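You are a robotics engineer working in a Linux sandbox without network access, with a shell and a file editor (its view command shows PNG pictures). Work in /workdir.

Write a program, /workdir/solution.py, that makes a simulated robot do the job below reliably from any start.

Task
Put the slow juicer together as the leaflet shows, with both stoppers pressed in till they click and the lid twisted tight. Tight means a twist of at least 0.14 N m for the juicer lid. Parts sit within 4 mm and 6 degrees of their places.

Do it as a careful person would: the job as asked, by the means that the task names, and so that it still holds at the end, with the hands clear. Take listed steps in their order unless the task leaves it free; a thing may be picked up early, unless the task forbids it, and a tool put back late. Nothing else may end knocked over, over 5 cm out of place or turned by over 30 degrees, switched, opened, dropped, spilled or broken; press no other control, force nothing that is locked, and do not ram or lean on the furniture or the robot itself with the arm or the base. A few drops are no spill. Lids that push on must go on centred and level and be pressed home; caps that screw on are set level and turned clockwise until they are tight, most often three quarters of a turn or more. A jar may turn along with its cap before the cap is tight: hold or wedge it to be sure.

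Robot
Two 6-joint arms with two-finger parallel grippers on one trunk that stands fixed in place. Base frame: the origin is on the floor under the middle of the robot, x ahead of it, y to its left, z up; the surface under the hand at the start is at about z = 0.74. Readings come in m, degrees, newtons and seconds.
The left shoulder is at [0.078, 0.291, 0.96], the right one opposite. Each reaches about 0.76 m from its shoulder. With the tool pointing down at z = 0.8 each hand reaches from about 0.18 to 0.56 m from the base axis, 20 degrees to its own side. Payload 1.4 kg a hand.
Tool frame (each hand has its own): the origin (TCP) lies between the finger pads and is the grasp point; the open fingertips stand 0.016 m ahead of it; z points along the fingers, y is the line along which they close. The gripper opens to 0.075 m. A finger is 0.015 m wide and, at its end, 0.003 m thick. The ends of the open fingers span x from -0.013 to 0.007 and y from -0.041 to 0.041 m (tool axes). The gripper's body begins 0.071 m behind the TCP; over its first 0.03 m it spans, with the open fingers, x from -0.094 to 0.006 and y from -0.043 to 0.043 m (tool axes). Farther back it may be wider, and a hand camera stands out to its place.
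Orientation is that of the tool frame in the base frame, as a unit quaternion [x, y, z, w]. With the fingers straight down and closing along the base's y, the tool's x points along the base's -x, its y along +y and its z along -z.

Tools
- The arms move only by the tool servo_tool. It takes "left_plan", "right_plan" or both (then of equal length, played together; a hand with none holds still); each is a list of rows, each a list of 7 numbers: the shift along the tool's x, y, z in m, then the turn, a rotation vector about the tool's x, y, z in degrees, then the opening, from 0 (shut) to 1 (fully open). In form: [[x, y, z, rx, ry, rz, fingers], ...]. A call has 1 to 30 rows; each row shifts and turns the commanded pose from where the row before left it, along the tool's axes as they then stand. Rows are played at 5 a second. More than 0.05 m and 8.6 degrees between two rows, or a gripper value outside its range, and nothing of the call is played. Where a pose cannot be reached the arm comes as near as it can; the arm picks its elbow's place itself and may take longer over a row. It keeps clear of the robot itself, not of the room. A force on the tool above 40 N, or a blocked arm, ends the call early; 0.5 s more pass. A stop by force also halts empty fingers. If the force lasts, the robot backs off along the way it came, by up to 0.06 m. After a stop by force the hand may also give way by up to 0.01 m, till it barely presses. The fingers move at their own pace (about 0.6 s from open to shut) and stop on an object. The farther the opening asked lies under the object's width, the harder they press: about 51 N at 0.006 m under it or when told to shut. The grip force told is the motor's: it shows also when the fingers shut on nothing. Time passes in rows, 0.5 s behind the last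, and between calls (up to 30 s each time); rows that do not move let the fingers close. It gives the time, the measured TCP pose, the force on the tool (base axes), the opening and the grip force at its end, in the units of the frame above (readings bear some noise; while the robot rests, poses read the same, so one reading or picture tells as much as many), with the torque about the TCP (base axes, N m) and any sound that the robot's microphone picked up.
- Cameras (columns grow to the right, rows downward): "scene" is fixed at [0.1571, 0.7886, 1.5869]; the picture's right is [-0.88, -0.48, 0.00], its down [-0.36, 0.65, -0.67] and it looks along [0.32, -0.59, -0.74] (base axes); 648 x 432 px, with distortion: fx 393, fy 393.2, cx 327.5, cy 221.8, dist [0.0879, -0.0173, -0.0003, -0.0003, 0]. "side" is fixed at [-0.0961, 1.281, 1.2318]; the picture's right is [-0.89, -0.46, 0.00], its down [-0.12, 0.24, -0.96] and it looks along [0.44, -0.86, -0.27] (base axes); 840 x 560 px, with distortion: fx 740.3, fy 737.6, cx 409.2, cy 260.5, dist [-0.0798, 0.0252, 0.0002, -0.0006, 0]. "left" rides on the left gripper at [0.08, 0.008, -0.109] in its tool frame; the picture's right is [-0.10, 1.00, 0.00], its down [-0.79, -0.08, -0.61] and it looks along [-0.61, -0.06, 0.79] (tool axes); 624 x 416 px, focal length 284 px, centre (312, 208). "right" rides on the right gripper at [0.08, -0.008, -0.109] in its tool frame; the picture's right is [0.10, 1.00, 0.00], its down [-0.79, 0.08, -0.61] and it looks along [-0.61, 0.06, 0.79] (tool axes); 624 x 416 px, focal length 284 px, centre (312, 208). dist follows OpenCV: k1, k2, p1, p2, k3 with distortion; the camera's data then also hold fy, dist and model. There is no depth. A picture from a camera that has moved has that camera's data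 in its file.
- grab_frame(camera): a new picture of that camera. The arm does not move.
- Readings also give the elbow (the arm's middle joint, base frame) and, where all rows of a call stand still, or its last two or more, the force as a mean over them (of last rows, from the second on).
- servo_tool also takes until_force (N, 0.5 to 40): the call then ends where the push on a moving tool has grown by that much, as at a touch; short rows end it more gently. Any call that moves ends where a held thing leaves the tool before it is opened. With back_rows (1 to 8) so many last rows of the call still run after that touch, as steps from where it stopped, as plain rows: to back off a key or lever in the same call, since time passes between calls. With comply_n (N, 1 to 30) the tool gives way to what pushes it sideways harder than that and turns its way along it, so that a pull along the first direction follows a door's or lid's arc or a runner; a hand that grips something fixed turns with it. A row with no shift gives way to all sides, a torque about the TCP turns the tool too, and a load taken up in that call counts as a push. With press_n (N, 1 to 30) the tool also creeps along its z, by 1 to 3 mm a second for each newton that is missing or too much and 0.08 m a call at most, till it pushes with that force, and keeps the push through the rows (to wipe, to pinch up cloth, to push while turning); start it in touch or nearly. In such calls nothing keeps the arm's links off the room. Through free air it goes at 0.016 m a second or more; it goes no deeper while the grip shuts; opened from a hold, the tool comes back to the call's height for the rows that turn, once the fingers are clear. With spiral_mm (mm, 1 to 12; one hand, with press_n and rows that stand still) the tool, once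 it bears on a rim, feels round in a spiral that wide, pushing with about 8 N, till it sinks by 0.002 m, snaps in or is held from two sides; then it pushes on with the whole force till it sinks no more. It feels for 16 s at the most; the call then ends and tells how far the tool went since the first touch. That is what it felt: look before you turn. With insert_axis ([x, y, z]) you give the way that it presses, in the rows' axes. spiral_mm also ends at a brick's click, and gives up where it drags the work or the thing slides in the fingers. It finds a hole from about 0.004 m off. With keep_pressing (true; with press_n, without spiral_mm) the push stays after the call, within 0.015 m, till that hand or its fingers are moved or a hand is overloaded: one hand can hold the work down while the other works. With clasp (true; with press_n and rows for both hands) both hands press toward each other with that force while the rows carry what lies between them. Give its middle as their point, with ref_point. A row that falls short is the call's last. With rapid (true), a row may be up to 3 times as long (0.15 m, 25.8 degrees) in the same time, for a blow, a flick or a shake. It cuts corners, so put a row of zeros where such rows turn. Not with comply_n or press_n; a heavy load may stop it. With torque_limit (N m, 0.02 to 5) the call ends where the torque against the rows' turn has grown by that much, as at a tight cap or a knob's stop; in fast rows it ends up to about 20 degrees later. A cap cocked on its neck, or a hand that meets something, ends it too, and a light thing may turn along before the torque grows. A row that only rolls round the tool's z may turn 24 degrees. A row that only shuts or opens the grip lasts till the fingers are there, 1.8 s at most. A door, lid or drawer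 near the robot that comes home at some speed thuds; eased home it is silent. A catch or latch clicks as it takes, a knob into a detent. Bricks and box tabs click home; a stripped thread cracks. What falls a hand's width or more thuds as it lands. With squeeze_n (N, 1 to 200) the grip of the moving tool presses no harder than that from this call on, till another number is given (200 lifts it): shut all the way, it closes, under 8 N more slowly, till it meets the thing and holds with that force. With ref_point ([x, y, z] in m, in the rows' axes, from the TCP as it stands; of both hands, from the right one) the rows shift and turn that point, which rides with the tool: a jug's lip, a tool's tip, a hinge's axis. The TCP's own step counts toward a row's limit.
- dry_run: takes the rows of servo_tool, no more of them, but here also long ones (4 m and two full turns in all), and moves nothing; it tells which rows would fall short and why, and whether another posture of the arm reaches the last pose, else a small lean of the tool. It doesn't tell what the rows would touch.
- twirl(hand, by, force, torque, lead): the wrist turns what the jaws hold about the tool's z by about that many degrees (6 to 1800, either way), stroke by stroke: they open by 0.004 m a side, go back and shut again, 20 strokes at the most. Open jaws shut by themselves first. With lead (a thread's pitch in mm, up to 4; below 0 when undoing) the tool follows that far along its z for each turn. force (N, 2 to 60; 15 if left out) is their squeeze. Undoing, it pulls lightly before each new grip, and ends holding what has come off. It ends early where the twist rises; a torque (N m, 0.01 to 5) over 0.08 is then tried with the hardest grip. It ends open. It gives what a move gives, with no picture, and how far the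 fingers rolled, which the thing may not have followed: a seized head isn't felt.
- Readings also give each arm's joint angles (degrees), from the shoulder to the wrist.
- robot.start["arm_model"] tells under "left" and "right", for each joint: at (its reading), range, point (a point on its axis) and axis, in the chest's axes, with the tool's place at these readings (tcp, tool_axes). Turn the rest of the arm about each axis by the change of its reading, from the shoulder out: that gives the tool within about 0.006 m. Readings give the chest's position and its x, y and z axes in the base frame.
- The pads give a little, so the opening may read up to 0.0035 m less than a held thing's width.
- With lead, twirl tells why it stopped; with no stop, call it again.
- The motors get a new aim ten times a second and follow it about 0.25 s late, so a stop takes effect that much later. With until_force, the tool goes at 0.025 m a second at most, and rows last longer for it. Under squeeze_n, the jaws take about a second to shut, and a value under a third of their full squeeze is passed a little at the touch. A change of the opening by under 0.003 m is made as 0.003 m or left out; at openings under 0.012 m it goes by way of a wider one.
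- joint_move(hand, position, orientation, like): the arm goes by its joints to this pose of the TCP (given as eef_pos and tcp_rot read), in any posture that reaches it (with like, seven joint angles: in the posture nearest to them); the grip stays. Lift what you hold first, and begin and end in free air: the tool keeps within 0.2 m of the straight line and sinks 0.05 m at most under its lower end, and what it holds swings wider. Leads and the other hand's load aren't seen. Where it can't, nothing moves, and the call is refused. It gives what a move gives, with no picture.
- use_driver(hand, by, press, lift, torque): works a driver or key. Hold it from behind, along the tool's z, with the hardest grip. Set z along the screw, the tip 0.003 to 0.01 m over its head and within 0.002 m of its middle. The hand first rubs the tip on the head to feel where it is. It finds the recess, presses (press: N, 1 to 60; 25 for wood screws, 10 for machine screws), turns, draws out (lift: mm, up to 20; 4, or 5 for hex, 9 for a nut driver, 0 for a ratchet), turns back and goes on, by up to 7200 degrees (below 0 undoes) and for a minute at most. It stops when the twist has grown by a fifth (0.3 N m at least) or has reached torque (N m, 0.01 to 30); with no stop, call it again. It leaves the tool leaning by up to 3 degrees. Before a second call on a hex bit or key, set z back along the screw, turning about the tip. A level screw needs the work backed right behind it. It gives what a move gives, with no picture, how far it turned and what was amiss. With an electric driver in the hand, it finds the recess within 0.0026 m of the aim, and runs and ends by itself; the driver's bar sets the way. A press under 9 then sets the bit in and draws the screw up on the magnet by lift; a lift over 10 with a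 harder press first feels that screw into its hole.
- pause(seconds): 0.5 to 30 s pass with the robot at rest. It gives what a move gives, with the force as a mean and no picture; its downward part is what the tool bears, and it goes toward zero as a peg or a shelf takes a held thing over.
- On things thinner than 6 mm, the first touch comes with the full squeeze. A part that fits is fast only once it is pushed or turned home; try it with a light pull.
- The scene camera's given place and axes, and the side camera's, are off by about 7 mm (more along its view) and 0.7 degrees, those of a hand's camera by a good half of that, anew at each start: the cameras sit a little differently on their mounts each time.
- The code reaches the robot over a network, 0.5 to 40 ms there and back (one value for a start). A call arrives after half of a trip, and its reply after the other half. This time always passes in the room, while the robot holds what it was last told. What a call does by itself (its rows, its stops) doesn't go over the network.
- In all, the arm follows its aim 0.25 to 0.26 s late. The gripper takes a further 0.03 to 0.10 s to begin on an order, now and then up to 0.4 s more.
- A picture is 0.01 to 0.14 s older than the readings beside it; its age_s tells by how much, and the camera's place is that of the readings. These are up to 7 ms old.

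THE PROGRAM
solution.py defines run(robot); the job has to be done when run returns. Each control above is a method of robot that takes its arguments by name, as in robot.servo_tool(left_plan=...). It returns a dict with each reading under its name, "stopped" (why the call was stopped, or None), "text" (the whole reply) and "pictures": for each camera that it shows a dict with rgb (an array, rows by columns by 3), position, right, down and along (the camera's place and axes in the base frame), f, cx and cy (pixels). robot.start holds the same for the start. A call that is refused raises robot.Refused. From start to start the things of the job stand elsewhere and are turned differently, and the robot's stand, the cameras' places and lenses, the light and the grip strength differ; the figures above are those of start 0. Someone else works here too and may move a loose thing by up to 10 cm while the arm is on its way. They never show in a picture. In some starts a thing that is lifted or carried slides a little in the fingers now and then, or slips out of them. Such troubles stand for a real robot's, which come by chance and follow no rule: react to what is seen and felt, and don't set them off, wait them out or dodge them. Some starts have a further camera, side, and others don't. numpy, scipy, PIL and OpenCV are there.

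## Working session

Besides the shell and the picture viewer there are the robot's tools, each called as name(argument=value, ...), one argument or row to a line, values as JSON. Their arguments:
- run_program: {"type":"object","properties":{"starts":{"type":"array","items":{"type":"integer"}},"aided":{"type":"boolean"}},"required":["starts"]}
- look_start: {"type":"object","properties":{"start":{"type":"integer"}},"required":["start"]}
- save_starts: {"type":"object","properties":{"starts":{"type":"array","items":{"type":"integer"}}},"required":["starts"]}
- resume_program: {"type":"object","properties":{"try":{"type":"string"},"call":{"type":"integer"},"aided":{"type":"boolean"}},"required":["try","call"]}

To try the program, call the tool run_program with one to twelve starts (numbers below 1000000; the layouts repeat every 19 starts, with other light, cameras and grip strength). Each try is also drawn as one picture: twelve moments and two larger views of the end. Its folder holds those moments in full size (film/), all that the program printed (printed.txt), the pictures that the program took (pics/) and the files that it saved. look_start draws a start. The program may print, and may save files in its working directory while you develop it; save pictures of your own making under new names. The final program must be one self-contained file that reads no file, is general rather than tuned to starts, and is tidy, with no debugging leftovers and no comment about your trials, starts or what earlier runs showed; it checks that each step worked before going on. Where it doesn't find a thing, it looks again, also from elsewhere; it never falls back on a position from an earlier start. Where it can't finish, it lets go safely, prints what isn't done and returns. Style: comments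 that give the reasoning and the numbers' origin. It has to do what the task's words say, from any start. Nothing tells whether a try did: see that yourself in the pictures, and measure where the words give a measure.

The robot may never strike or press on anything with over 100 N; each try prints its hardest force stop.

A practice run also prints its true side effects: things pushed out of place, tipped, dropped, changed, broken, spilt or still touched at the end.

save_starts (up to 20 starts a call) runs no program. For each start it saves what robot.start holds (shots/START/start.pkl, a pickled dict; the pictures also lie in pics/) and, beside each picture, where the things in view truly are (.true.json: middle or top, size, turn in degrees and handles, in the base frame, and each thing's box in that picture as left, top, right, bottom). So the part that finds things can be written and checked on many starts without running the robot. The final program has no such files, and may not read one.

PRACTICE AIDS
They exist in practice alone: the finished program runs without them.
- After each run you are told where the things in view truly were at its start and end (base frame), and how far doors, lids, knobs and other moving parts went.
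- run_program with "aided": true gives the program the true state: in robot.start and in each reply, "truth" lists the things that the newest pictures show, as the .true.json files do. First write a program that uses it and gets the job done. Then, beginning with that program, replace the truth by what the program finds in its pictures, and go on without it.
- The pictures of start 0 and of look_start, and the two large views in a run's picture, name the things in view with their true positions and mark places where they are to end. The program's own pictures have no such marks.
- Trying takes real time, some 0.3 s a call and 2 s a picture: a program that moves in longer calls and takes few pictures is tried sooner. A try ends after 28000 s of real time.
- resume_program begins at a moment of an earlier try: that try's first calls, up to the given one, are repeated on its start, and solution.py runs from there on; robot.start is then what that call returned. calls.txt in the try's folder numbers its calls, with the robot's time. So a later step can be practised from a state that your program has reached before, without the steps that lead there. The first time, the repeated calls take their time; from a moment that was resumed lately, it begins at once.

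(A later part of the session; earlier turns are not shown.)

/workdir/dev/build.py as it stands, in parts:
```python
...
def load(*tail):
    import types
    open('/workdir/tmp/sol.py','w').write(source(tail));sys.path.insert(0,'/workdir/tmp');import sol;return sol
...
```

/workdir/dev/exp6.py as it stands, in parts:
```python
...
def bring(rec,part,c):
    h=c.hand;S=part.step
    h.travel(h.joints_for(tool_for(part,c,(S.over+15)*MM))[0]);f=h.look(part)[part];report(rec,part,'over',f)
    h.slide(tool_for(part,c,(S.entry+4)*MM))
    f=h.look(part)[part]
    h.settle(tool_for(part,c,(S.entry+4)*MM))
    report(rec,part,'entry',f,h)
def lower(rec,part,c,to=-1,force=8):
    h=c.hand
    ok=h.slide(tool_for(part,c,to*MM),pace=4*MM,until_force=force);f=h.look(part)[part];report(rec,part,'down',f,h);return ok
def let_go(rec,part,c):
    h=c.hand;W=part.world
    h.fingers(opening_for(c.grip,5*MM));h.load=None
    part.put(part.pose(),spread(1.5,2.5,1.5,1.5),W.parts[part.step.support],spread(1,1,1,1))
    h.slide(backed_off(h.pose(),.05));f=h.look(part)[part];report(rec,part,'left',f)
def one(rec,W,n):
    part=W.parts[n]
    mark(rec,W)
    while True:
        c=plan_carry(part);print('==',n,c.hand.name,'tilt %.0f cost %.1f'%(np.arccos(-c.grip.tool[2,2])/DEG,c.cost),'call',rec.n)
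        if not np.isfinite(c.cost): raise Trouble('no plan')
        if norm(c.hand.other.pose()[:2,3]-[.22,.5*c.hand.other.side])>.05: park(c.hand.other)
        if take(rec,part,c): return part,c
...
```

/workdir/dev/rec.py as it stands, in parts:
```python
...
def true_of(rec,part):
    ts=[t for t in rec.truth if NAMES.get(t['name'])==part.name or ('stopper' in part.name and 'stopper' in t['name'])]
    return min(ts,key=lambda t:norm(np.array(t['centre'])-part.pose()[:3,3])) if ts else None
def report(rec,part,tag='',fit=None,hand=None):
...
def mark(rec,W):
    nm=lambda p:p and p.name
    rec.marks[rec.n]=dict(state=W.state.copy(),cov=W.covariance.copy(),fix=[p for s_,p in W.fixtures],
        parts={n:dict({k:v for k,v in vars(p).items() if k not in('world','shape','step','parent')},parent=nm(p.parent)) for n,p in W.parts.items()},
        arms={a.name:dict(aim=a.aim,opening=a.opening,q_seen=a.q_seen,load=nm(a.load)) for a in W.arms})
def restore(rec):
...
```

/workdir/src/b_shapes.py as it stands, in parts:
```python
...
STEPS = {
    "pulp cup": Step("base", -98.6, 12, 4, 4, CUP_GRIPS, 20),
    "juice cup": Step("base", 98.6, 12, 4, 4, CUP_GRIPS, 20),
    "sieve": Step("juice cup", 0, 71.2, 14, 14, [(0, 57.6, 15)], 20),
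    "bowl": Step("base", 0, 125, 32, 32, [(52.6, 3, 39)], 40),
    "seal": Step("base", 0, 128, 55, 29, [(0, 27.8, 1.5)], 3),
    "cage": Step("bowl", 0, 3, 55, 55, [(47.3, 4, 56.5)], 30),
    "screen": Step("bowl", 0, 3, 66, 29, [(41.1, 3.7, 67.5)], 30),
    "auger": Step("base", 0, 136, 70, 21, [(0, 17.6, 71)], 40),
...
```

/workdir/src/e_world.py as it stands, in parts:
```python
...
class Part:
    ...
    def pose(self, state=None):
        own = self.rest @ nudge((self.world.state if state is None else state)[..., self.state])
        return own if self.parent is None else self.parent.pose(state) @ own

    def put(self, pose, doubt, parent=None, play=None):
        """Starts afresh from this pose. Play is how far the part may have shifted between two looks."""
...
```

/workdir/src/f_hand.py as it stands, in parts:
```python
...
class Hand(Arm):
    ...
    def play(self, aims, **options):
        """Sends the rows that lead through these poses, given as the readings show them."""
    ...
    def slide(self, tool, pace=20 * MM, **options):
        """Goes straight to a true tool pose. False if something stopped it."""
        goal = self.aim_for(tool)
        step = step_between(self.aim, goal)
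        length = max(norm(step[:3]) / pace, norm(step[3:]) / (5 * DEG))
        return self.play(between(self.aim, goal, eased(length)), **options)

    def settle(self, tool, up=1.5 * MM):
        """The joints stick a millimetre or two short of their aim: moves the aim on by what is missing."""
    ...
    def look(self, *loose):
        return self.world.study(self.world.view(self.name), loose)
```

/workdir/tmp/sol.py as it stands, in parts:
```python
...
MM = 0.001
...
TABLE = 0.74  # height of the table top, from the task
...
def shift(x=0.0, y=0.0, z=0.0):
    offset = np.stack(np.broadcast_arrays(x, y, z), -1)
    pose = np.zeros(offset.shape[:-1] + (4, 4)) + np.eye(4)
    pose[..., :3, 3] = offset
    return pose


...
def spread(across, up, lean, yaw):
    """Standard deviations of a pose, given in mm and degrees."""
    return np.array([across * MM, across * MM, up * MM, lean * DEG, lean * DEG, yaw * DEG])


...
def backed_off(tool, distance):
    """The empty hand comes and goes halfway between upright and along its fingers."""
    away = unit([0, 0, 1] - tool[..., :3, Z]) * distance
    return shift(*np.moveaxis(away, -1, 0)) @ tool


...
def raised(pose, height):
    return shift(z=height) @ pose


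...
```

```bash
cd /workdir && cat dev/build.py dev/aid.py dev/rec.py dev/exp6.py dev/run6.py dev/pics.py dev/view.py truthlib.py; head -30 runs/009_start11/printed.txt
```

```text
import sys,glob
def source(tail=None):
    s=''.join(open(f).read() for f in sorted(glob.glob('/workdir/src/?_*.py')))
    for t in (tail or []):
        if '@' in t:
            import pickle,zlib,base64
            r,n=t.split('@');d=pickle.load(open(f'/workdir/runs/{r}/log.pkl','rb'));n=int(n);m=d['marks'][n];m['call']=n
            last=[e[2] for e in d['log'][:n] if 'left_eef_pos' in e[2]]
            m['start']={**d['start'],**(last[-1] if last else {}),'pictures':{k:None for k in d['start']['pictures']}};m['truth']=m['start'].get('truth')
            s+='\nMARK=%r\n'%base64.b64encode(zlib.compress(pickle.dumps(m)))
        else: s+='\n'+open(f'/workdir/dev/{t}.py').read()
    return s
def load(*tail):
    import types
    open('/workdir/tmp/sol.py','w').write(source(tail));sys.path.insert(0,'/workdir/tmp');import sol;return sol
if __name__=='__main__':
    open('/workdir/solution.py','w').write(source(sys.argv[1:]).rstrip()+'\n');print(len(source(sys.argv[1:]).splitlines()),'lines')
NAMES={'juicer base':'base','juice cup':'juice cup','pulp cup':'pulp cup','cup sieve':'sieve','juicer bowl':'bowl','shaft seal':'seal','wiper cage':'cage','juicing screen':'screen','auger':'auger','hopper':'hopper','pusher':'pusher','juicer lid':'lid'}
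np.set_printoptions(precision=1,suppress=True,linewidth=220)
def true_poses(truth):
    out={};st=['pulp stopper','juice stopper']
    for t in truth:
        n=st.pop(0) if t['name']=='spout stopper' else NAMES.get(t['name'])
        if n: out[n]=shift(t['centre'][0],t['centre'][1],t['foot_top_z'][0])@turn(Z,t['yaw']*DEG)
    return out
def draw_fits(rgb,fits,z=1.5):
    im=cv2.resize(rgb[:,:,::-1],None,fx=z,fy=z,interpolation=cv2.INTER_CUBIC)
    for f in fits:
        if not hasattr(f,'edges'): continue
        uv=f.edges.view.pixels(apply(f.pose,f.edges.points))
        for u,c,w in zip(uv,f.credit,f.edges.weights):
            cv2.circle(im,tuple(np.round(((u+.5)*z-.5)*4).astype(int).tolist()),3,(0,0,255) if c<.25 else (0,255,0) if w==1 else (255,255,0),-1,cv2.LINE_AA,2)
        cv2.putText(im,'%.2f'%f.quality,tuple((uv.mean(0)*z).astype(int).tolist()),0,.5,(0,255,255) if getattr(f,'good',1) else (255,0,255),1)
    return im
import pickle,time
class Rec:
    """records replies; gives the truth for printing"""
    def __init__(s,robot):
        s.robot=robot;s.start=robot.start;s.log=[];s.truth=robot.start.get('truth');s.n=0;s.pic=0;s.marks={}
    def __getattr__(s,name):
        f=getattr(s.robot,name)
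        def call(**k):
            r=f(**k);s.n+=1
            if r.get('pictures'): s.pic+=1
            if r.get('truth'): s.truth=r['truth']
            odd={a:b for a,b in r.items() if not a.startswith(('left_','right_')) and 'allow a turn' not in a and a not in('taken','time','text','pictures','truth','stopped','chest position','chest axes')}
            if odd or r.get('stopped'): print('   [%d]'%s.n,r.get('stopped') or '',odd or '')
            c={a:b for a,b in r.items() if a!='pictures'}
            c['pictures']={n:{a:(cv2.imencode('.png',b)[1] if a=='rgb' else b) for a,b in p.items()} for n,p in r.get('pictures',{}).items()}
            s.log.append((name,k,c));return r
        return call
    def save(s,**more): pickle.dump(dict(start=s.start,log=s.log,marks=s.marks,**more),open('log.pkl','wb'))
def true_of(rec,part):
    ts=[t for t in rec.truth if NAMES.get(t['name'])==part.name or ('stopper' in part.name and 'stopper' in t['name'])]
    return min(ts,key=lambda t:norm(np.array(t['centre'])-part.pose()[:3,3])) if ts else None
def report(rec,part,tag='',fit=None,hand=None):
    b=part.world.base;s='%-9s [%d]'%(tag,rec.n)
    st=step_between(seat_of(part),part.pose()) if part.step else np.zeros(6)
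    d=part.pose()[:3,3]-seat_of(part)[:3,3]
    s+=' est-seat %s lean %.1f'%(d*1000,lean_of(part.pose())/DEG) if norm(d[:2])<.03 else ''
    if rec.truth:
        t,tb=true_of(rec,part),true_of(rec,b)
        if t and tb:
            e=apply(part.pose(),[0,0,part.shape.height/2])-apply(b.pose(),[0,0,.0785])-(np.array(t['centre'])-tb['centre'])
            s+=' err %s true foot %.0f tilt %s yaw %s'%(e*1000,(t['foot_top_z'][0]-TABLE)*1000,t['tilt'],t['yaw'])
    if fit is not None: s+=' q %.2f n %d jar %.0f'%(fit.quality,fit.support,getattr(fit,'jar',-1))
    if hand: s+=' gap %.1f F %s'%(hand.gap*1000,hand.force.round(0))
    print(s)

def mark(rec,W):
    nm=lambda p:p and p.name
    rec.marks[rec.n]=dict(state=W.state.copy(),cov=W.covariance.copy(),fix=[p for s_,p in W.fixtures],
        parts={n:dict({k:v for k,v in vars(p).items() if k not in('world','shape','step','parent')},parent=nm(p.parent)) for n,p in W.parts.items()},
        arms={a.name:dict(aim=a.aim,opening=a.opening,q_seen=a.q_seen,load=nm(a.load)) for a in W.arms})
def restore(rec):
    import base64,zlib
    m=pickle.loads(zlib.decompress(base64.b64decode(MARK)));rec.n=m['call'];rec.log=[('x',{},{'pictures':{}})]*rec.n
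    rec.start=dict(m['start'],**{k:v for k,v in rec.start.items() if k!='pictures'});rec.truth=rec.truth or m['truth']
    W=World(rec);W.state=m['state'];W.covariance=m['cov'];by={**W.parts,**{a.name:a for a in W.arms},None:None}
    for n,d in m['parts'].items(): vars(W.parts[n]).update(d,parent=by[d['parent']])
    for a in W.arms: d=m['arms'][a.name];vars(a).update(d,load=by[d['load']])
    return W
SURVEY=[(.22,.18,1.01,10,10),(.25,.34,1.01,30,5),(.24,.47,1.01,-30,20),(.40,.40,1.01,-30,25),(.46,.25,1.03,10,25),(.46,.10,1.05,-20,28)]
def park(h): h.travel(h.joints_for(tool_at(.22,.5*h.side,1.02,30*DEG*h.side,15*DEG))[0])
def begin(rec):
    W=World(rec)
    for n,T in true_poses(rec.truth).items(): W.parts[n].put(T,spread(2,.15,.15,1),play=spread(3,.2,.2,3))
    for h in W.arms:
        v=W.view(h.name,rec.start['pictures'][h.name]);W.fit_fingers(v);W.study(v)
    for h in W.arms: h.opening=.004;park(h)
    for h in W.arms:
        for x,y,z,a,t in SURVEY:
            h.travel(h.joints_for(tool_at(x,y*h.side,z,a*DEG*h.side,t*DEG))[0]);h.look()
        park(h)
    return W
def take(rec,part,c):
    h=c.hand;gp=lambda:part.pose()@turn(Z,c.heading)@c.grip.tool
    h.opening=opening_for(c.grip,9*MM)
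    h.travel(h.joints_for(backed_off(gp(),.05))[0])
    for d in (.022,0,None):
        f=h.look(part)[part]
        if f.quality<.3:
            report(rec,part,'near',f);rec.pause(seconds=2);t=true_of(rec,part);print('MOVED',t['centre']);part.put(shift(*t['centre'][:2],TABLE)@turn(Z,t['yaw']*DEG),spread(2,.15,.15,2));h.slide(raised(h.pose(),.05));return False
        if d is not None: h.slide(backed_off(gp(),d))
    h.settle(gp(),1*MM)
    h.fingers(0,squeeze_n=part.step.squeeze)
    part.put(part.pose(),spread(1.5,1.5,1.5,1.5),h);h.load=part;before=part.rest.copy()
    h.slide(raised(h.pose(),.04));f=h.look(part)[part]
    report(rec,part,'lifted',f,h);print('      shift in hand',step_between(before,inv(h.pose())@part.pose())/[MM,MM,MM,DEG,DEG,DEG])
    return True
def tool_for(part,c,height): return raised(seat_of(part),height)@turn(Z,c.yaw)@inv(part.pose())@c.hand.pose()
def bring(rec,part,c):
    h=c.hand;S=part.step
    h.travel(h.joints_for(tool_for(part,c,(S.over+15)*MM))[0]);f=h.look(part)[part];report(rec,part,'over',f)
    h.slide(tool_for(part,c,(S.entry+4)*MM))
    f=h.look(part)[part]
    h.settle(tool_for(part,c,(S.entry+4)*MM))
    report(rec,part,'entry',f,h)
def lower(rec,part,c,to=-1,force=8):
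    h=c.hand
    ok=h.slide(tool_for(part,c,to*MM),pace=4*MM,until_force=force);f=h.look(part)[part];report(rec,part,'down',f,h);return ok
def let_go(rec,part,c):
    h=c.hand;W=part.world
    h.fingers(opening_for(c.grip,5*MM));h.load=None
    part.put(part.pose(),spread(1.5,2.5,1.5,1.5),W.parts[part.step.support],spread(1,1,1,1))
    h.slide(backed_off(h.pose(),.05));f=h.look(part)[part];report(rec,part,'left',f)
def one(rec,W,n):
    part=W.parts[n]
    mark(rec,W)
    while True:
        c=plan_carry(part);print('==',n,c.hand.name,'tilt %.0f cost %.1f'%(np.arccos(-c.grip.tool[2,2])/DEG,c.cost),'call',rec.n)
        if not np.isfinite(c.cost): raise Trouble('no plan')
        if norm(c.hand.other.pose()[:2,3]-[.22,.5*c.hand.other.side])>.05: park(c.hand.other)
        if take(rec,part,c): return part,c
def guarded(body):
    def run(robot):
        rec=Rec(robot);t0=time.time();box={}
        try: body(rec,box)
        except Exception:
            import traceback;print(traceback.format_exc()[-700:])
        rec.save();print('calls',rec.n,'pics',rec.pic,'real %.0f cpu %.0f'%(time.time()-t0,time.process_time()))
    return run
@guarded
def run(rec,box):
    W=begin(rec)
    for n in list(STEPS)[:9]:
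        part,c=one(rec,W,n);bring(rec,part,c);mark(rec,W);lower(rec,part,c)
        if 'stopper' in n:
            h=c.hand
            for i in range(10):
                h.play([raised(h.aim,-2*MM)]*2);report(rec,part,'press',None,h);t=true_of(rec,W.parts['bowl']);print('      bowl',t['tilt'],t['foot_top_z'],'lag',(h.aim-h.reading)[:3,3]*1000)
                if h.force[2]>28 or t['tilt']>3: break
            h.aim=h.reading;h.play([h.aim]);h.look(part)
        let_go(rec,part,c)
    mark(rec,W)
import sys,pickle,cv2,numpy as np;sys.path.insert(0,'dev')
from view import *
d=pickle.load(open(f'runs/{sys.argv[1]}/log.pkl','rb'));ims=[]
crop=eval(sys.argv[4]) if len(sys.argv)>4 else (0,624,0,416,1)
for i,(n,k,r) in enumerate(d['log'],1):
    if r['pictures'] and i in eval(sys.argv[2]):
        for c,p in r['pictures'].items():
            im=cv2.imdecode(p['rgb'],1)[:,:,::-1]
            if c in('left','right'): im=im[crop[2]:crop[3],crop[0]:crop[1]][::-1,::-1]
            ims.append(lab(cv2.resize(im,None,fx=crop[4],fy=crop[4],interpolation=cv2.INTER_CUBIC),f'{i} {c}'))
grid(ims,int(sys.argv[3]),'tmp/a.png');print(len(ims))
import cv2,numpy as np
def grid(ims,n,path):
    h=max(i.shape[0] for i in ims);w=max(i.shape[1] for i in ims)
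    ims=[cv2.copyMakeBorder(i,0,h-i.shape[0],0,w-i.shape[1],cv2.BORDER_CONSTANT) for i in ims]
    while len(ims)%n: ims.append(ims[0]*0)
    cv2.imwrite(path,np.vstack([np.hstack(ims[r:r+n]) for r in range(0,len(ims),n)]))
def lab(im,t,s=0.6):
    im=np.ascontiguousarray(im);cv2.putText(im,str(t),(3,16),0,s,(0,0,0),3);cv2.putText(im,str(t),(3,16),0,s,(0,255,255),1);return im
import json,glob
def truth(i):
    d={}
    for f in glob.glob(f'/workdir/shots/{i}/pics/*.true.json'):
        for t in json.load(open(f))['things']:
            d[(t['name'],tuple(t['centre']))]=t
    return [d[k] for k in sorted(d)]
== pulp cup left tilt 35 cost 1.3 call 28
   [37] stopped in row 4 (left hand): the held thing left the tool; the commanded pose is now the measured one {'stopped in row 4 (left hand)': 'the held thing left the tool; the commanded pose is now the measured one'}
lifted    [38] err [-7.4 -3.8 37.1] true foot 0 tilt 1 yaw -123.0 q 0.26 n 144 jar -1 gap 49.3 F [-2.  1. -1.]
      shift in hand [0. 0. 0. 0. 0. 0.]
over      [40] est-seat [ 1.8  0.3 19.3] lean 0.2 err [126.8  82.8  30.3] true foot 0 tilt 0 yaw -129.0 q 0.05 n 122 jar -1
entry     [44] est-seat [-0.9 -0.1  7.5] lean 0.4 err [124.3  82.5  18.5] true foot 0 tilt 0 yaw -129.0 q 0.06 n 122 jar -1 gap 0.0 F [-1.  0.  0.]
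down      [46] est-seat [-0.3  0.7 -0.8] lean 0.3 err [124.8  83.2  10.1] true foot 0 tilt 0 yaw -129.0 q 0.04 n 106 jar -1 gap 0.0 F [-0.  1.  1.]
left      [49] est-seat [-0.2  0.4 -1.4] lean 0.2 err [124.8  83.    9.5] true foot 0 tilt 0 yaw -129.0 q 0.02 n 106 jar -1
== juice cup right tilt 25 cost 1.3 call 49
lifted    [61] err [-1.6 -2.6  1. ] true foot 38 tilt 0 yaw -177.0 q 0.51 n 73 jar 1 gap 55.5 F [ 1.  0. -2.]
      shift in hand [0.4 0.1 0.9 0.  0.4 0. ]
over      [63] est-seat [ 1.  -3.9 14.8] lean 0.6 err [-0.  -1.1 -0.1] true foot 25 tilt 1 yaw -99.0 q 0.55 n 73 jar 1
entry     [67] est-seat [-0.1 -0.   6.8] lean 0.4 err [-0.3 -1.4  0.9] true foot 17 tilt 1 yaw -99.0 q 0.56 n 74 jar 1 gap 55.5 F [ 0.  0. -1.]
   [68] stopped in row 6 (right hand): the force on the tool changed by as much as was asked; the commanded pose now lies on the row's line, as far along as the tool got {'stopped in row 6 (right hand)': "the force on the tool changed by as much as was asked; the commanded pose now lies on the row's line, as far along as the tool got"}
down      [69] est-seat [-0.5 -0.8  1.2] lean 0.2 err [ 0.3 -2.3  0.3] true foot 12 tilt 1 yaw -98.0 q 0.56 n 74 jar 1 gap 55.5 F [-2. -1.  1.]
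left      [72] est-seat [-1.2 -2.7  1. ] lean 0.2 err [-0.4 -3.2  0.1] true foot 12 tilt 0 yaw -99.0 q 0.69 n 67 jar 2
== sieve right tilt 25 cost 1.0 call 72
lifted    [84] err [-0.7 -1.1 -0.7] true foot 38 tilt 0 yaw 153.0 q 0.53 n 210 jar 0 gap 57.0 F [ 0.  0. -2.]
      shift in hand [ 0.2  0.1  0.4 -0.1  0.   0. ]
over      [86] est-seat [ 0.2 -1.6 30. ] lean 0.1 err [-0.3 -1.4 -0.2] true foot 114 tilt 0 yaw 168.0 q 0.49 n 210 jar 4
entry     [89] est-seat [ 0.2  0.4 18.1] lean 0.3 err [-0.5 -1.3 -0.1] true foot 101 tilt 0 yaw 168.0 q 0.48 n 211 jar 1 gap 56.0 F [ 1. -0.  0.]
down      [91] est-seat [-0.8  0.1 -0.3] lean 0.5 err [-0.8 -1.6 -0.5] true foot 83 tilt 0 yaw 168.0 q 0.46 n 210 jar 1 gap 56.0 F [1. 1. 1.]
left      [94] est-seat [-0.5 -0.2 -0.1] lean 0.3 err [-0.7 -2.  -0.2] true foot 83 tilt 0 yaw 168.0 q 0.61 n 188 jar 0
== bowl left tilt 20 cost 2.0 call 94
near      [97] err [-39.9  47.6  -0.8] true foot 0 tilt 0 yaw -109.0 q 0.03 n 280 jar -1
MOVED [0.617, 0.274, 0.769]
== bowl left tilt 25 cost 2.3 call 99
lifted    [110] err [-1.1  3.1  0.4] true foot 35 tilt 1 yaw -110.0 q 0.61 n 327 jar 2 gap 3.2 F [ 0.  1. -2.]
      shift in hand [-1.4 -0.4  0.2  0.9 -0.3 -0.7]
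over      [112] est-seat [-1.7  3.  42.4] lean 1.2 err [-0.9 -0.4  0.8] true foot 164 tilt 1 yaw -87.0 q 0.65 n 319 jar 14
```

View /workdir/runs/009_start7/film.png

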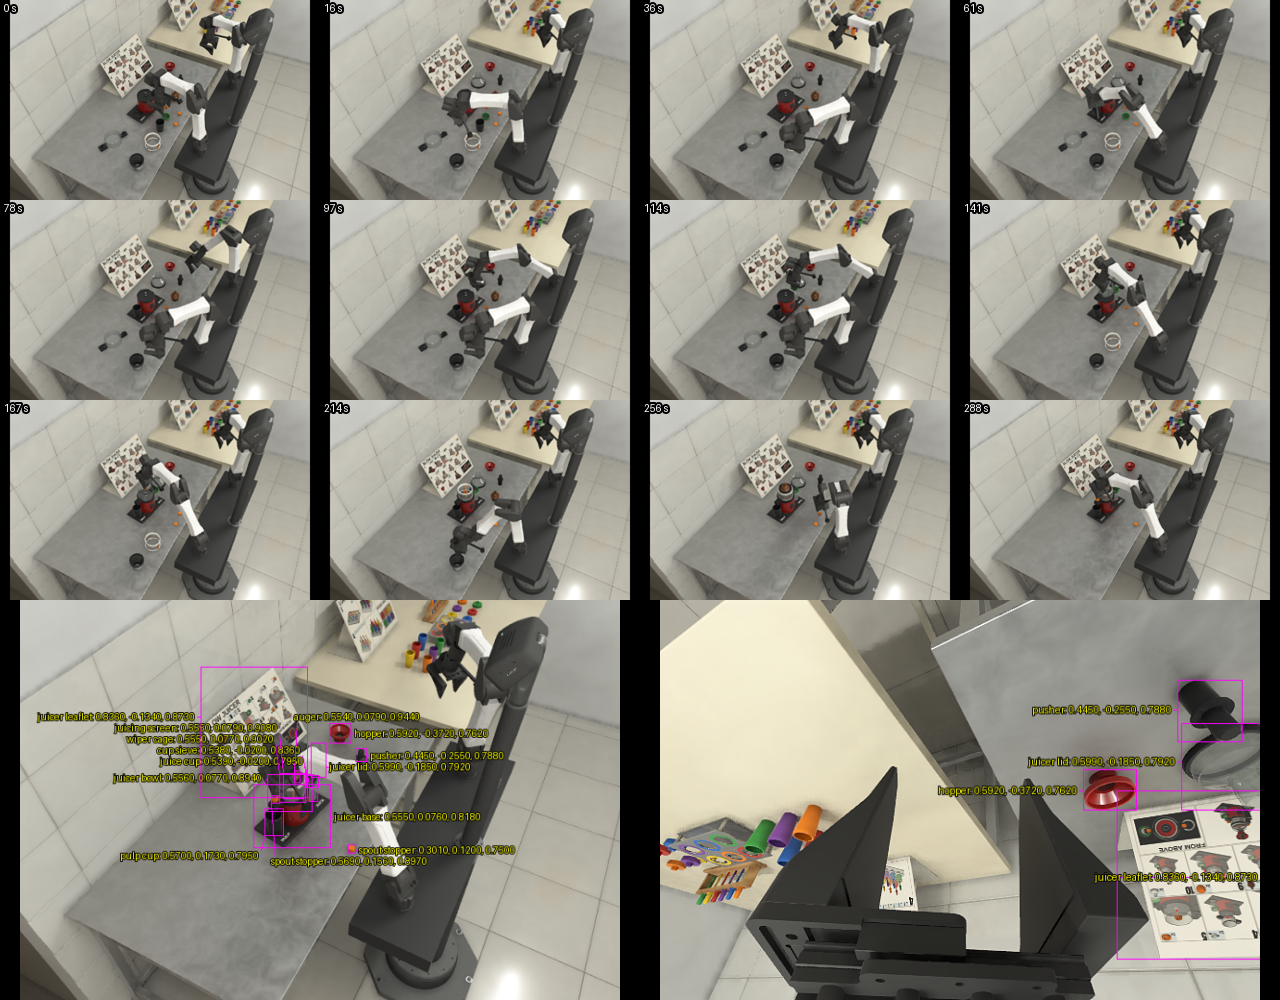

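```bash
cd /workdir && sed -n '/== seal/,$p' runs/009_start7/printed.txt | cut -c1-200 | head -90; python3 dev/pics.py 009_start7 "range(128,140)" 2 "(150,470,60,300,2)"
```

```text
== seal left tilt 30 cost 5.1 call 117
lifted    [129] err [-0.3 -1.  -1.3] true foot 39 tilt 0 yaw 71.0 q 0.58 n 41 jar 2 gap 24.5 F [ 0. -0. -1.]
      shift in hand [ 0.  -0.8  0.3 -0.4  0.1  0. ]
over      [131] est-seat [ 1.8 -0.3 72.3] lean 0.4 err [ 1.  -0.3 -2.4] true foot 201 tilt 0 yaw 101.0 q 0.51 n 41 jar 3
entry     [133] est-seat [-0.4 -0.  33.9] lean 0.5 err [ 1.8  0.  -1.8] true foot 163 tilt 1 yaw 101.0 q 0.53 n 40 jar 1 gap 24.5 F [ 2. -1.  1.]
   [134] stopped in row 7 (left hand): the force on the tool changed by as much as was asked; the commanded pose now lies on the row's line, as far along as the tool got {'stopped in row 7 (left hand)
down      [135] est-seat [ 1.1 -0.6 22.4] lean 0.6 err [ 1.3 -0.5 -2.3] true foot 152 tilt 1 yaw 100.0 q 0.45 n 42 jar 1 gap 26.3 F [-5.  2. -1.]
left      [138] est-seat [-0.1 -0.4 23.2] lean 1.6 err [ 0.1 -0.4 -1.5] true foot 152 tilt 1 yaw 100.0 q 0.76 n 59 jar 2
== cage left tilt 35 cost 3.5 call 138
lifted    [150] err [-0.4  0.7 -1.4] true foot 42 tilt 1 yaw -109.0 q 0.64 n 566 jar 3 gap 3.4 F [ 1.  0. -1.]
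      shift in hand [-0.5 -1.4 -0.1  0.1  0.3 -1.8]
over      [152] est-seat [ 0.7  2.  71.8] lean 0.5 err [ 0.5 -1.  -1. ] true foot 200 tilt 1 yaw -138.0 q 0.50 n 564 jar 3
entry     [158] est-seat [-0.5  0.5 58.4] lean 0.4 err [-0.6 -0.6 -2.4] true foot 187 tilt 1 yaw -138.0 q 0.52 n 560 jar 2 gap 3.2 F [-5.  2. -3.]
down      [160] est-seat [0.1 0.  0.5] lean 0.2 err [-0.1 -0.7 -1.3] true foot 129 tilt 0 yaw -138.0 q 0.49 n 564 jar 2 gap 3.4 F [ 2. -1.  4.]
left      [163] est-seat [-0.1 -0.3  0.8] lean 0.1 err [-0.2 -1.  -1. ] true foot 129 tilt 0 yaw -138.0 q 0.60 n 468 jar 0
== screen left tilt 40 cost 4.5 call 163
lifted    [174] err [-0.6  1.7 -1.9] true foot 42 tilt 2 yaw -149.0 q 0.63 n 250 jar 3 gap 3.8 F [-1. -1. -2.]
      shift in hand [ 0.1 -1.8  0.7 -1.3 -0.1  0. ]
over      [176] est-seat [-3.8  3.2 80.2] lean 0.4 err [ 0.3 -0.7 -1.6] true foot 209 tilt 0 yaw 163.0 q 0.75 n 248 jar 2
entry     [179] est-seat [-1.2  0.9 33.7] lean 0.4 err [-0.2 -1.  -2.2] true foot 163 tilt 0 yaw 163.0 q 0.70 n 189 jar 1 gap 3.8 F [-4.  1. -3.]
down      [181] est-seat [-1.1  0.8  0.3] lean 0.1 err [ 0.7 -0.9 -1.5] true foot 129 tilt 1 yaw 163.0 q 0.57 n 171 jar 2 gap 3.8 F [ 2. -1.  2.]
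left      [184] est-seat [-1.5  1.1  0.7] lean 0.1 err [ 0.4 -0.5 -1.1] true foot 129 tilt 0 yaw 163.0 q 0.67 n 132 jar 0
== auger left tilt 40 cost 1.2 call 184
lifted    [195] err [-0.5  0.4 -1.1] true foot 35 tilt 1 yaw 83.0 q 0.66 n 44 jar 1 gap 16.9 F [-1.  2. -2.]
      shift in hand [-0.8  0.9  0.5 -0.1  0.  -0. ]
over      [197] est-seat [-3.5  3.3 85.3] lean 1.4 err [-0.3  0.9 -1.2] true foot 221 tilt 1 yaw 101.0 q 0.42 n 44 jar 0
entry     [201] est-seat [-2.2  1.4 24.8] lean 1.5 err [-1.  -1.1 -1.7] true foot 161 tilt 1 yaw 101.0 q 0.71 n 12 jar 0 gap 16.9 F [-2.  2. -2.]
   [202] stopped in row 4 (left hand): the force on the tool changed by as much as was asked; the commanded pose now lies on the row's line, as far along as the tool got {'stopped in row 4 (left hand)
down      [203] est-seat [-2.3  2.6 22.8] lean 1.6 err [-0.   0.  -1.7] true foot 159 tilt 2 yaw 101.0 q 0.73 n 12 jar 0 gap 16.9 F [-3.  1. -3.]
left      [206] est-seat [-0.5  1.6 22.1] lean 1.1 err [ 1.5 -0.6 -2.4] true foot 158 tilt 2 yaw 101.0 q 0.77 n 36 jar 0
== pulp stopper left tilt 30 cost 1.0 call 206
lifted    [219] err [-0.8 -1.2 -1.2] true foot 35 tilt 1 yaw -146.0 q 0.58 n 33 jar 2 gap 21.6 F [ 2. -2. -1.]
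      shift in hand [-0.2  0.9 -0.1 -1.  -0.3 -0. ]
over      [221] est-seat [ 3.4 -2.1 21.9] lean 1.1 err [ 1.9 -0.5 -2.2] true foot 168 tilt 2 yaw -119.0 q 0.49 n 33 jar 1
entry     [225] est-seat [ 0.6 -0.   9.7] lean 0.7 err [ 2.2 -1.4 -1.4] true foot 156 tilt 2 yaw -119.0 q 0.46 n 33 jar 1 gap 21.6 F [ 3. -1.  1.]
   [226] stopped in row 6 (left hand): the force on the tool changed by as much as was asked; the commanded pose now lies on the row's line, as far along as the tool got {'stopped in row 6 (left hand)
down      [227] est-seat [ 3.7 -1.   4.3] lean 1.4 err [ 1.2 -1.4 -1.8] true foot 151 tilt 3 yaw -119.0 q 0.37 n 34 jar 0 gap 22.5 F [ 0. -1.  1.]
press     [228] est-seat [ 3.7 -0.8  2.9] lean 1.4 err [ 1.2 -1.2 -2.2] true foot 150 tilt 3 yaw -119.0 gap 22.5 F [-1.  1.  2.]
      bowl 0 [0.865, 0.923] lag [ 0.  -0.2 -0.6]
press     [229] est-seat [ 3.8 -0.9  2.2] lean 1.5 err [ 2.2 -1.3 -2.9] true foot 149 tilt 3 yaw -119.0 gap 22.5 F [-3. -0.  4.]
      bowl 0 [0.865, 0.923] lag [ 0.  -0.2 -1.9]
press     [230] est-seat [ 3.7 -0.6  1.7] lean 1.5 err [ 2.2 -1.  -3.4] true foot 149 tilt 3 yaw -119.0 gap 22.5 F [-1.  0.  7.]
      bowl 0 [0.865, 0.924] lag [ 0.  -0.5 -3.4]
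press     [231] est-seat [ 3.3 -1.  -1. ] lean 1.5 err [ 1.8 -1.4 -3.1] true foot 146 tilt 3 yaw -119.0 gap 22.5 F [-1.  2.  7.]
      bowl 0 [0.865, 0.924] lag [ 0.4  0.  -2.7]
press     [232] est-seat [ 3.5 -0.9 -1.4] lean 1.7 err [ 2.  -1.3 -3.6] true foot 146 tilt 3 yaw -119.0 gap 22.5 F [-2.  0.  9.]
      bowl 1 [0.864, 0.925] lag [ 0.3 -0.2 -4.2]
press     [233] est-seat [ 3.6 -0.5 -1.8] lean 1.7 err [ 2.1 -0.9 -4. ] true foot 146 tilt 3 yaw -119.0 gap 22.5 F [-4.  1.  9.]
      bowl 1 [0.864, 0.925] lag [ 0.2 -0.6 -5.8]
press     [234] est-seat [ 4.   0.1 -3.6] lean 1.9 err [ 1.4 -1.3 -4.7] true foot 145 tilt 3 yaw -118.0 gap 22.5 F [-3.  1. 12.]
      bowl 3 [0.862, 0.932] lag [-0.1 -1.1 -6. ]
press     [235] est-seat [ 3.9 -0.4 -4. ] lean 1.9 err [ 1.3 -1.8 -4.1] true foot 145 tilt 3 yaw -118.0 gap 22.5 F [-5.  2. 11.]
      bowl 4 [0.862, 0.933] lag [ 0.  -0.6 -7.6]
left      [240] est-seat [ 3.1 -0.4  0.3] lean 2.6 err [ 1.5 -0.7 -1.9] true foot 147 tilt 0 yaw -112.0 q 0.69 n 51 jar 1
calls 240 pics 85 real 397 cpu 25
5
```

View /workdir/tmp/a.png

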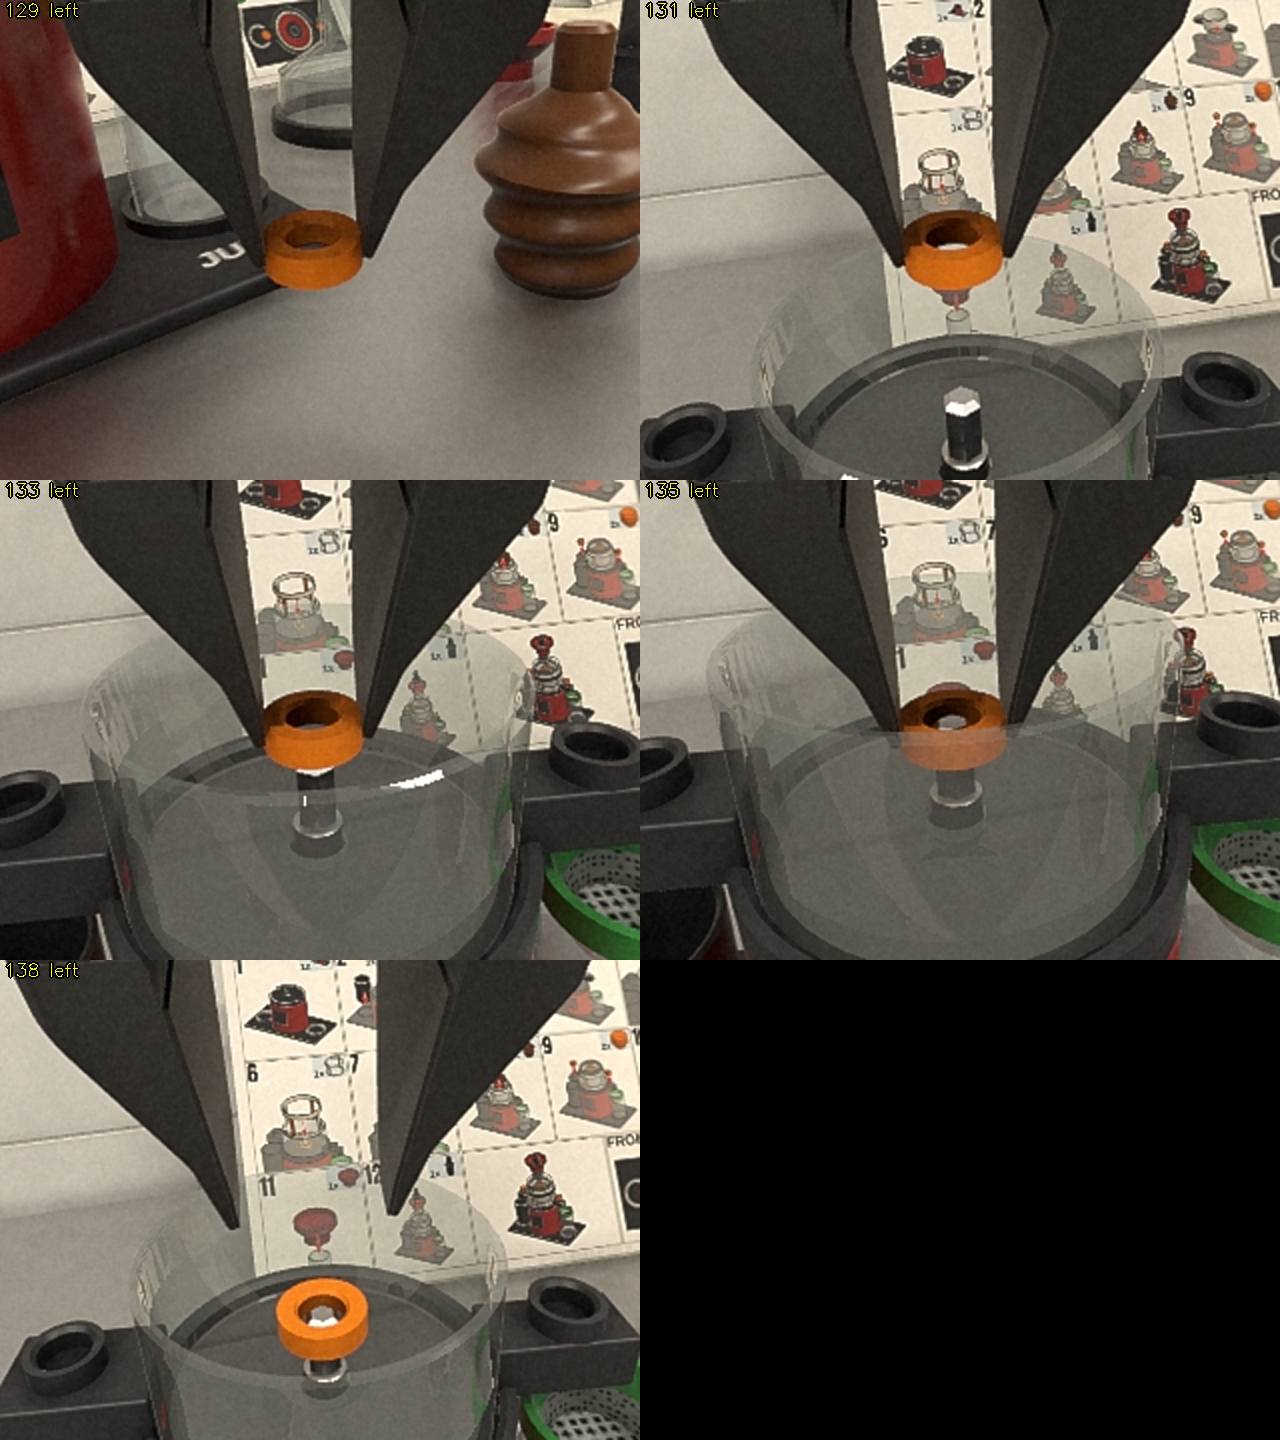

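```bash
cd /workdir && python3 - <<'E'
import pickle
d=pickle.load(open('runs/009_start7/log.pkl','rb'))
for i in (231,):
    n,k,r=d['log'][i-1];print(k);print(r['text'][:1500]);print(list(r))
print([ (i,l) for i,(n,k,r) in enumerate(d['log'],1) for l in r['text'].splitlines() if 'sound' in l or 'click' in l or 'thud' in l or 'hear' in l])
for t in d['log'][-1][2]['truth']: print(t)
for t in d['start']['truth']:
    if 'stopper' in t['name'] or 'lid' in t['name']: print(t)
E
ls runs/009_start7; python3 dev/pics.py 009_start7 "[221,225,227,237,240]" 2 "(190,430,100,280,2.6)"
```

```text
{'left_plan': [[0.001146569906338435, 2.940794274347569e-05, 0.0016384482362232222, 2.7752791394545095e-15, 7.822229624126942e-16, -2.1903401387207244e-15, 0.0], [0.0, 5.551115123125783e-17, 1.1102230246251565e-16, 2.7752791394545095e-15, 7.822229624126942e-16, -2.1903401387207244e-15, 0.0]]}
time: 280.0
left_eef_pos: [0.5628, 0.1571, 0.9125]
left_tcp_rot: [0.144, 0.943, -0.054, 0.297]
left_wrist_force: [-1.1, 1.5, 7.0]
left_ft_torque: [0.01, -0.01, 0.02]
left_finger_gap: 0.0225
left_finger_force: 38.9
left_joint angles: [15.3, 35.1, 0.0, 78.1, 31.7, 87.9, -1.4]
left_elbow: [0.2261, 0.2551, 1.176]
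right_eef_pos: [0.225, -0.4989, 1.0203]
right_tcp_rot: [0.27, 0.953, -0.036, 0.132]
right_wrist_force: [-0.1, -0.1, -1.1]
right_ft_torque: [-0.03, -0.05, -0.01]
right_finger_gap: 0.0671
right_finger_force: 0.0
right_joint angles: [-50.6, -6.8, 0.0, 101.1, 70.9, 84.8, -18.3]
right_elbow: [0.0529, -0.291, 1.2219]
left joints allow a turn about the tool's z of: [120.0, -120.0]
chest position: [-0.0001, 0.0001, 0.9599]
chest axes: [[1.0, 0.0, 0.0002], [0.0, 1.0, 0.0], [-0.0002, 0.0, 1.0]]
['stopped', 'text', 'time', 'left_eef_pos', 'left_tcp_rot', 'left_wrist_force', 'left_ft_torque', 'left_finger_gap', 'left_finger_force', 'left_joint angles', 'left_elbow', 'right_eef_pos', 'right_tcp_rot', 'right_wrist_force', 'right_ft_torque', 'right_finger_gap', 'right_finger_force', 'right_joint angles', 'right_elbow', "left joints allow a turn about the tool's z of", 'chest position', 'chest axes', 'truth', 'pictures']
[]
{'name': 'juicer base', 'centre': [0.555, 0.076, 0.818], 'size': [0.27, 0.14, 0.157], 'yaw': -99.0, 'tilt': 0, 'foot_top_z': [0.74, 0.897]}
{'name': 'juice cup', 'centre': [0.539, -0.02, 0.795], 'size': [0.057, 0.056, 0.085], 'yaw': -89.0, 'tilt': 0, 'foot_top_z': [0.752, 0.837]}
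{'name': 'pulp cup', 'centre': [0.57, 0.173, 0.795], 'size': [0.057, 0.056, 0.085], 'yaw': 72.0, 'tilt': 0, 'foot_top_z': [0.752, 0.837]}
{'name': 'cup sieve', 'centre': [0.538, -0.02, 0.836], 'size': [0.058, 0.057, 0.025], 'yaw': -8.0, 'tilt': 0, 'foot_top_z': [0.823, 0.848]}
{'name': 'juicer bowl', 'centre': [0.556, 0.077, 0.894], 'size': [0.2, 0.108, 0.058], 'yaw': -100.0, 'tilt': 0, 'foot_top_z': [0.865, 0.923]}
{'name': 'shaft seal', 'centre': [0.555, 0.076, 0.895], 'size': [0.028, 0.027, 0.008], 'yaw': 100.0, 'tilt': 1, 'foot_top_z': [0.891, 0.9]}
{'name': 'wiper cage', 'centre': [0.555, 0.077, 0.902], 'size': [0.099, 0.099, 0.066], 'yaw': -139.0, 'tilt': 0, 'foot_top_z': [0.869, 0.935]}
{'name': 'juicing screen', 'centre': [0.555, 0.079, 0.908], 'size': [0.086, 0.086, 0.078], 'yaw': 162.0, 'tilt': 0, 'foot_top_z': [0.869, 0.947]}
{'name': 'auger', 'centre': [0.554, 0.079, 0.944], 'size': [0.06, 0.06, 0.088], 'yaw': 101.0, 'tilt': 1, 'foot_top_z': [0.898, 0.989]}
{'name': 'hopper', 'centre': [0.592, -0.372, 0.762], 'size': [0.085, 0.085, 0.044], 'yaw': -36.0, 'tilt': 0, 'foot_top_z': [0.74, 0.784]}
{'name': 'pusher', 'centre': [0.445, -0.255, 0.788], 'size': [0.044, 0.044, 0.096], 'yaw': -8.0, 'tilt': 0, 'foot_top_z': [0.74, 0.836]}
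{'name': 'spout stopper', 'centre': [0.569, 0.156, 0.897], 'size': [0.024, 0.024, 0.02], 'yaw': -112.0, 'tilt': 0, 'foot_top_z': [0.887, 0.907]}
{'name': 'spout stopper', 'centre': [0.301, 0.12, 0.75], 'size': [0.024, 0.024, 0.02], 'yaw': -37.0, 'tilt': 0, 'foot_top_z': [0.74, 0.76]}
{'name': 'juicer lid', 'centre': [0.599, -0.185, 0.792], 'size': [0.117, 0.117, 0.105], 'yaw': -78.0, 'tilt': 0, 'foot_top_z': [0.74, 0.845]}
{'name': 'juicer leaflet', 'centre': [0.836, -0.134, 0.873], 'size': [0.42, 0.193, 0.265], 'yaw': -94.0, 'tilt': 0, 'foot_top_z': [0.74, 1.005]}
{'name': 'spout stopper', 'centre': [0.316, 0.024, 0.75], 'size': [0.024, 0.024, 0.02], 'yaw': -146.0, 'tilt': 0, 'foot_top_z': [0.74, 0.76]}
{'name': 'spout stopper', 'centre': [0.301, 0.12, 0.75], 'size': [0.024, 0.024, 0.02], 'yaw': -37.0, 'tilt': 0, 'foot_top_z': [0.74, 0.76]}
{'name': 'juicer lid', 'centre': [0.599, -0.185, 0.792], 'size': [0.117, 0.117, 0.105], 'yaw': -78.0, 'tilt': 0, 'foot_top_z': [0.74, 0.845]}
calls.txt
film
film.png
log.pkl
pics
printed.txt
solution.py
4
```

View /workdir/tmp/a.png

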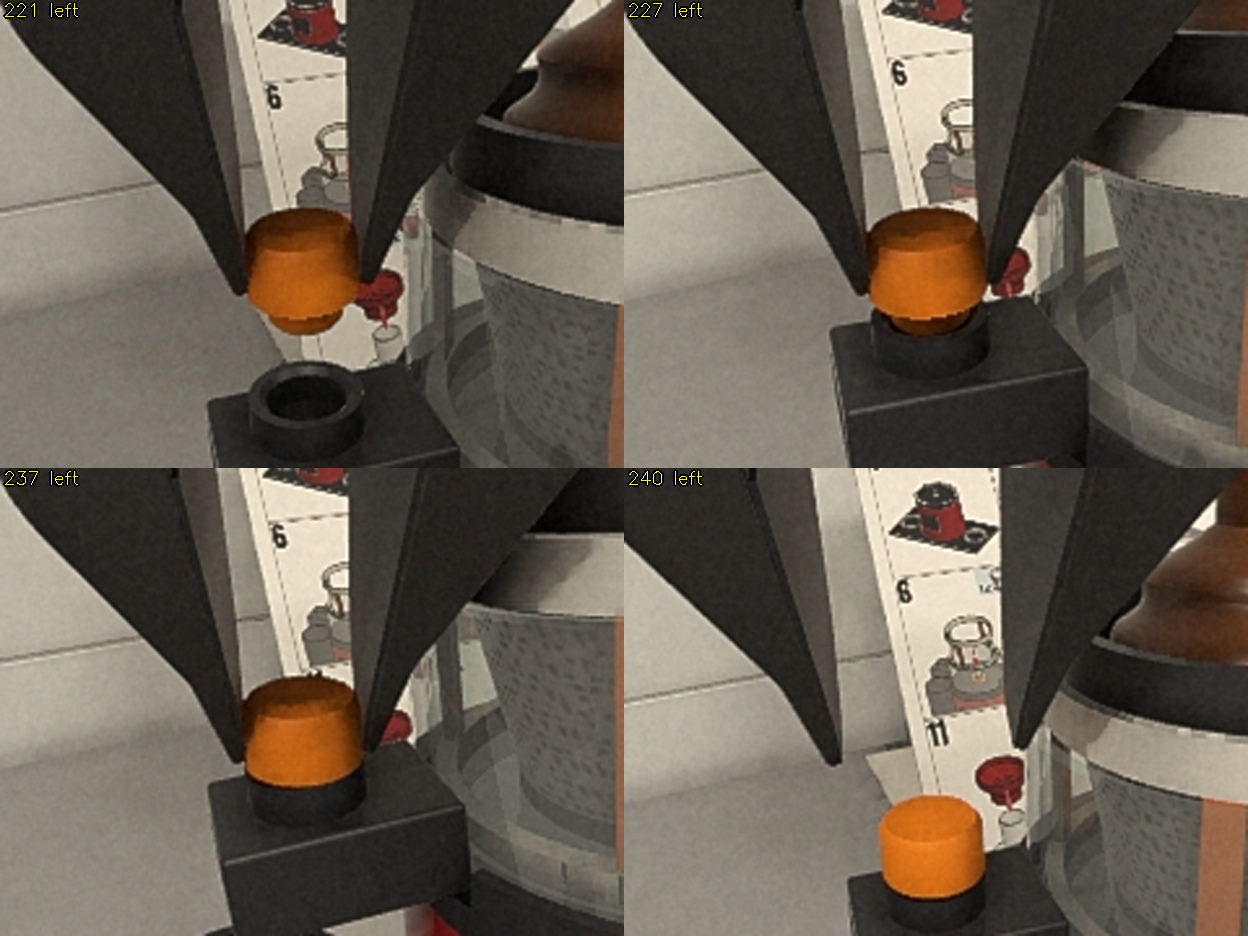

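```bash
cd /workdir && sed -i 's/"cage": Step("bowl", 0, 3,/"cage": Step("bowl", 0, 4,/; s/"screen": Step("bowl", 0, 3,/"screen": Step("bowl", 0, 4,/' src/b_shapes.py && cat > dev/exp7.py <<'E'
CORNER=np.array([5.5,0,16.5])*MM
def foot(rec,part):
    t=true_of(rec,part);return '%s %.0f/%s'%(part.name[:5],(t['foot_top_z'][0]-TABLE)*1000,t['tilt']) if t else '?'
def probe(rec,h,d,n,watch,fmax=28,stop=None):
    for i in range(n):
        h.play([shift(*d)@h.aim]*2);print('   ',rec.n,'F',h.force.round(0),'lag',(h.aim-h.reading)[:3,3]*1000,'z %.1f'%((h.pose()[2,3]-TABLE)*1000),*[foot(rec,p) for p in watch])
        if norm(h.force)>fmax or stop and stop(): break
def press_seal(rec,W,h):
    s=W.parts['seal'];R=h.pose().copy();R[:3,3]=0
    at=lambda up:shift(*s.pose()[:3,3])@shift(z=s.shape.height+up)@R@shift(*-CORNER)
    h.opening=18*MM;h.slide(at(8*MM));h.look(s);h.settle(at(6*MM))
    probe(rec,h,[0,0,-3*MM],18,[s,W.parts['bowl']],22)
    h.aim=h.reading;h.slide(raised(h.pose(),.01));s.put(shift(*s.pose()[:2,3],true_of(rec,s)['foot_top_z'][0]),spread(1.5,2,1,1),W.base);h.slide(backed_off(h.pose(),.05));f=h.look(s)[s];report(rec,s,'pressed',f)
E
cat > dev/run7.py <<'E'
@guarded
def run(rec,box):
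    W=restore(rec);P=W.parts
    press_seal(rec,W,W.arms[0])
    for n in list(STEPS)[5:9]:
        part,c=one(rec,W,n);bring(rec,part,c);mark(rec,W);lower(rec,part,c,-8 if n=='auger' else -1);h=c.hand
        if n=='auger': probe(rec,h,[0,0,-2*MM],6,[part],12);h.aim=h.reading
        if 'stopper' in n:
            probe(rec,h,[0,0,-1*MM],14,[part,P['bowl']],20,lambda:true_of(rec,P['bowl'])['tilt']>0);mark(rec,W)
            probe(rec,h,[0,0,2*MM],10,[part,P['bowl']],20,lambda:true_of(rec,P['bowl'])['tilt']>2)
            return
        let_go(rec,part,c)
E
python3 dev/build.py aid rec exp6 exp7 run7 009_start7@138
```

```text
1254 lines
```

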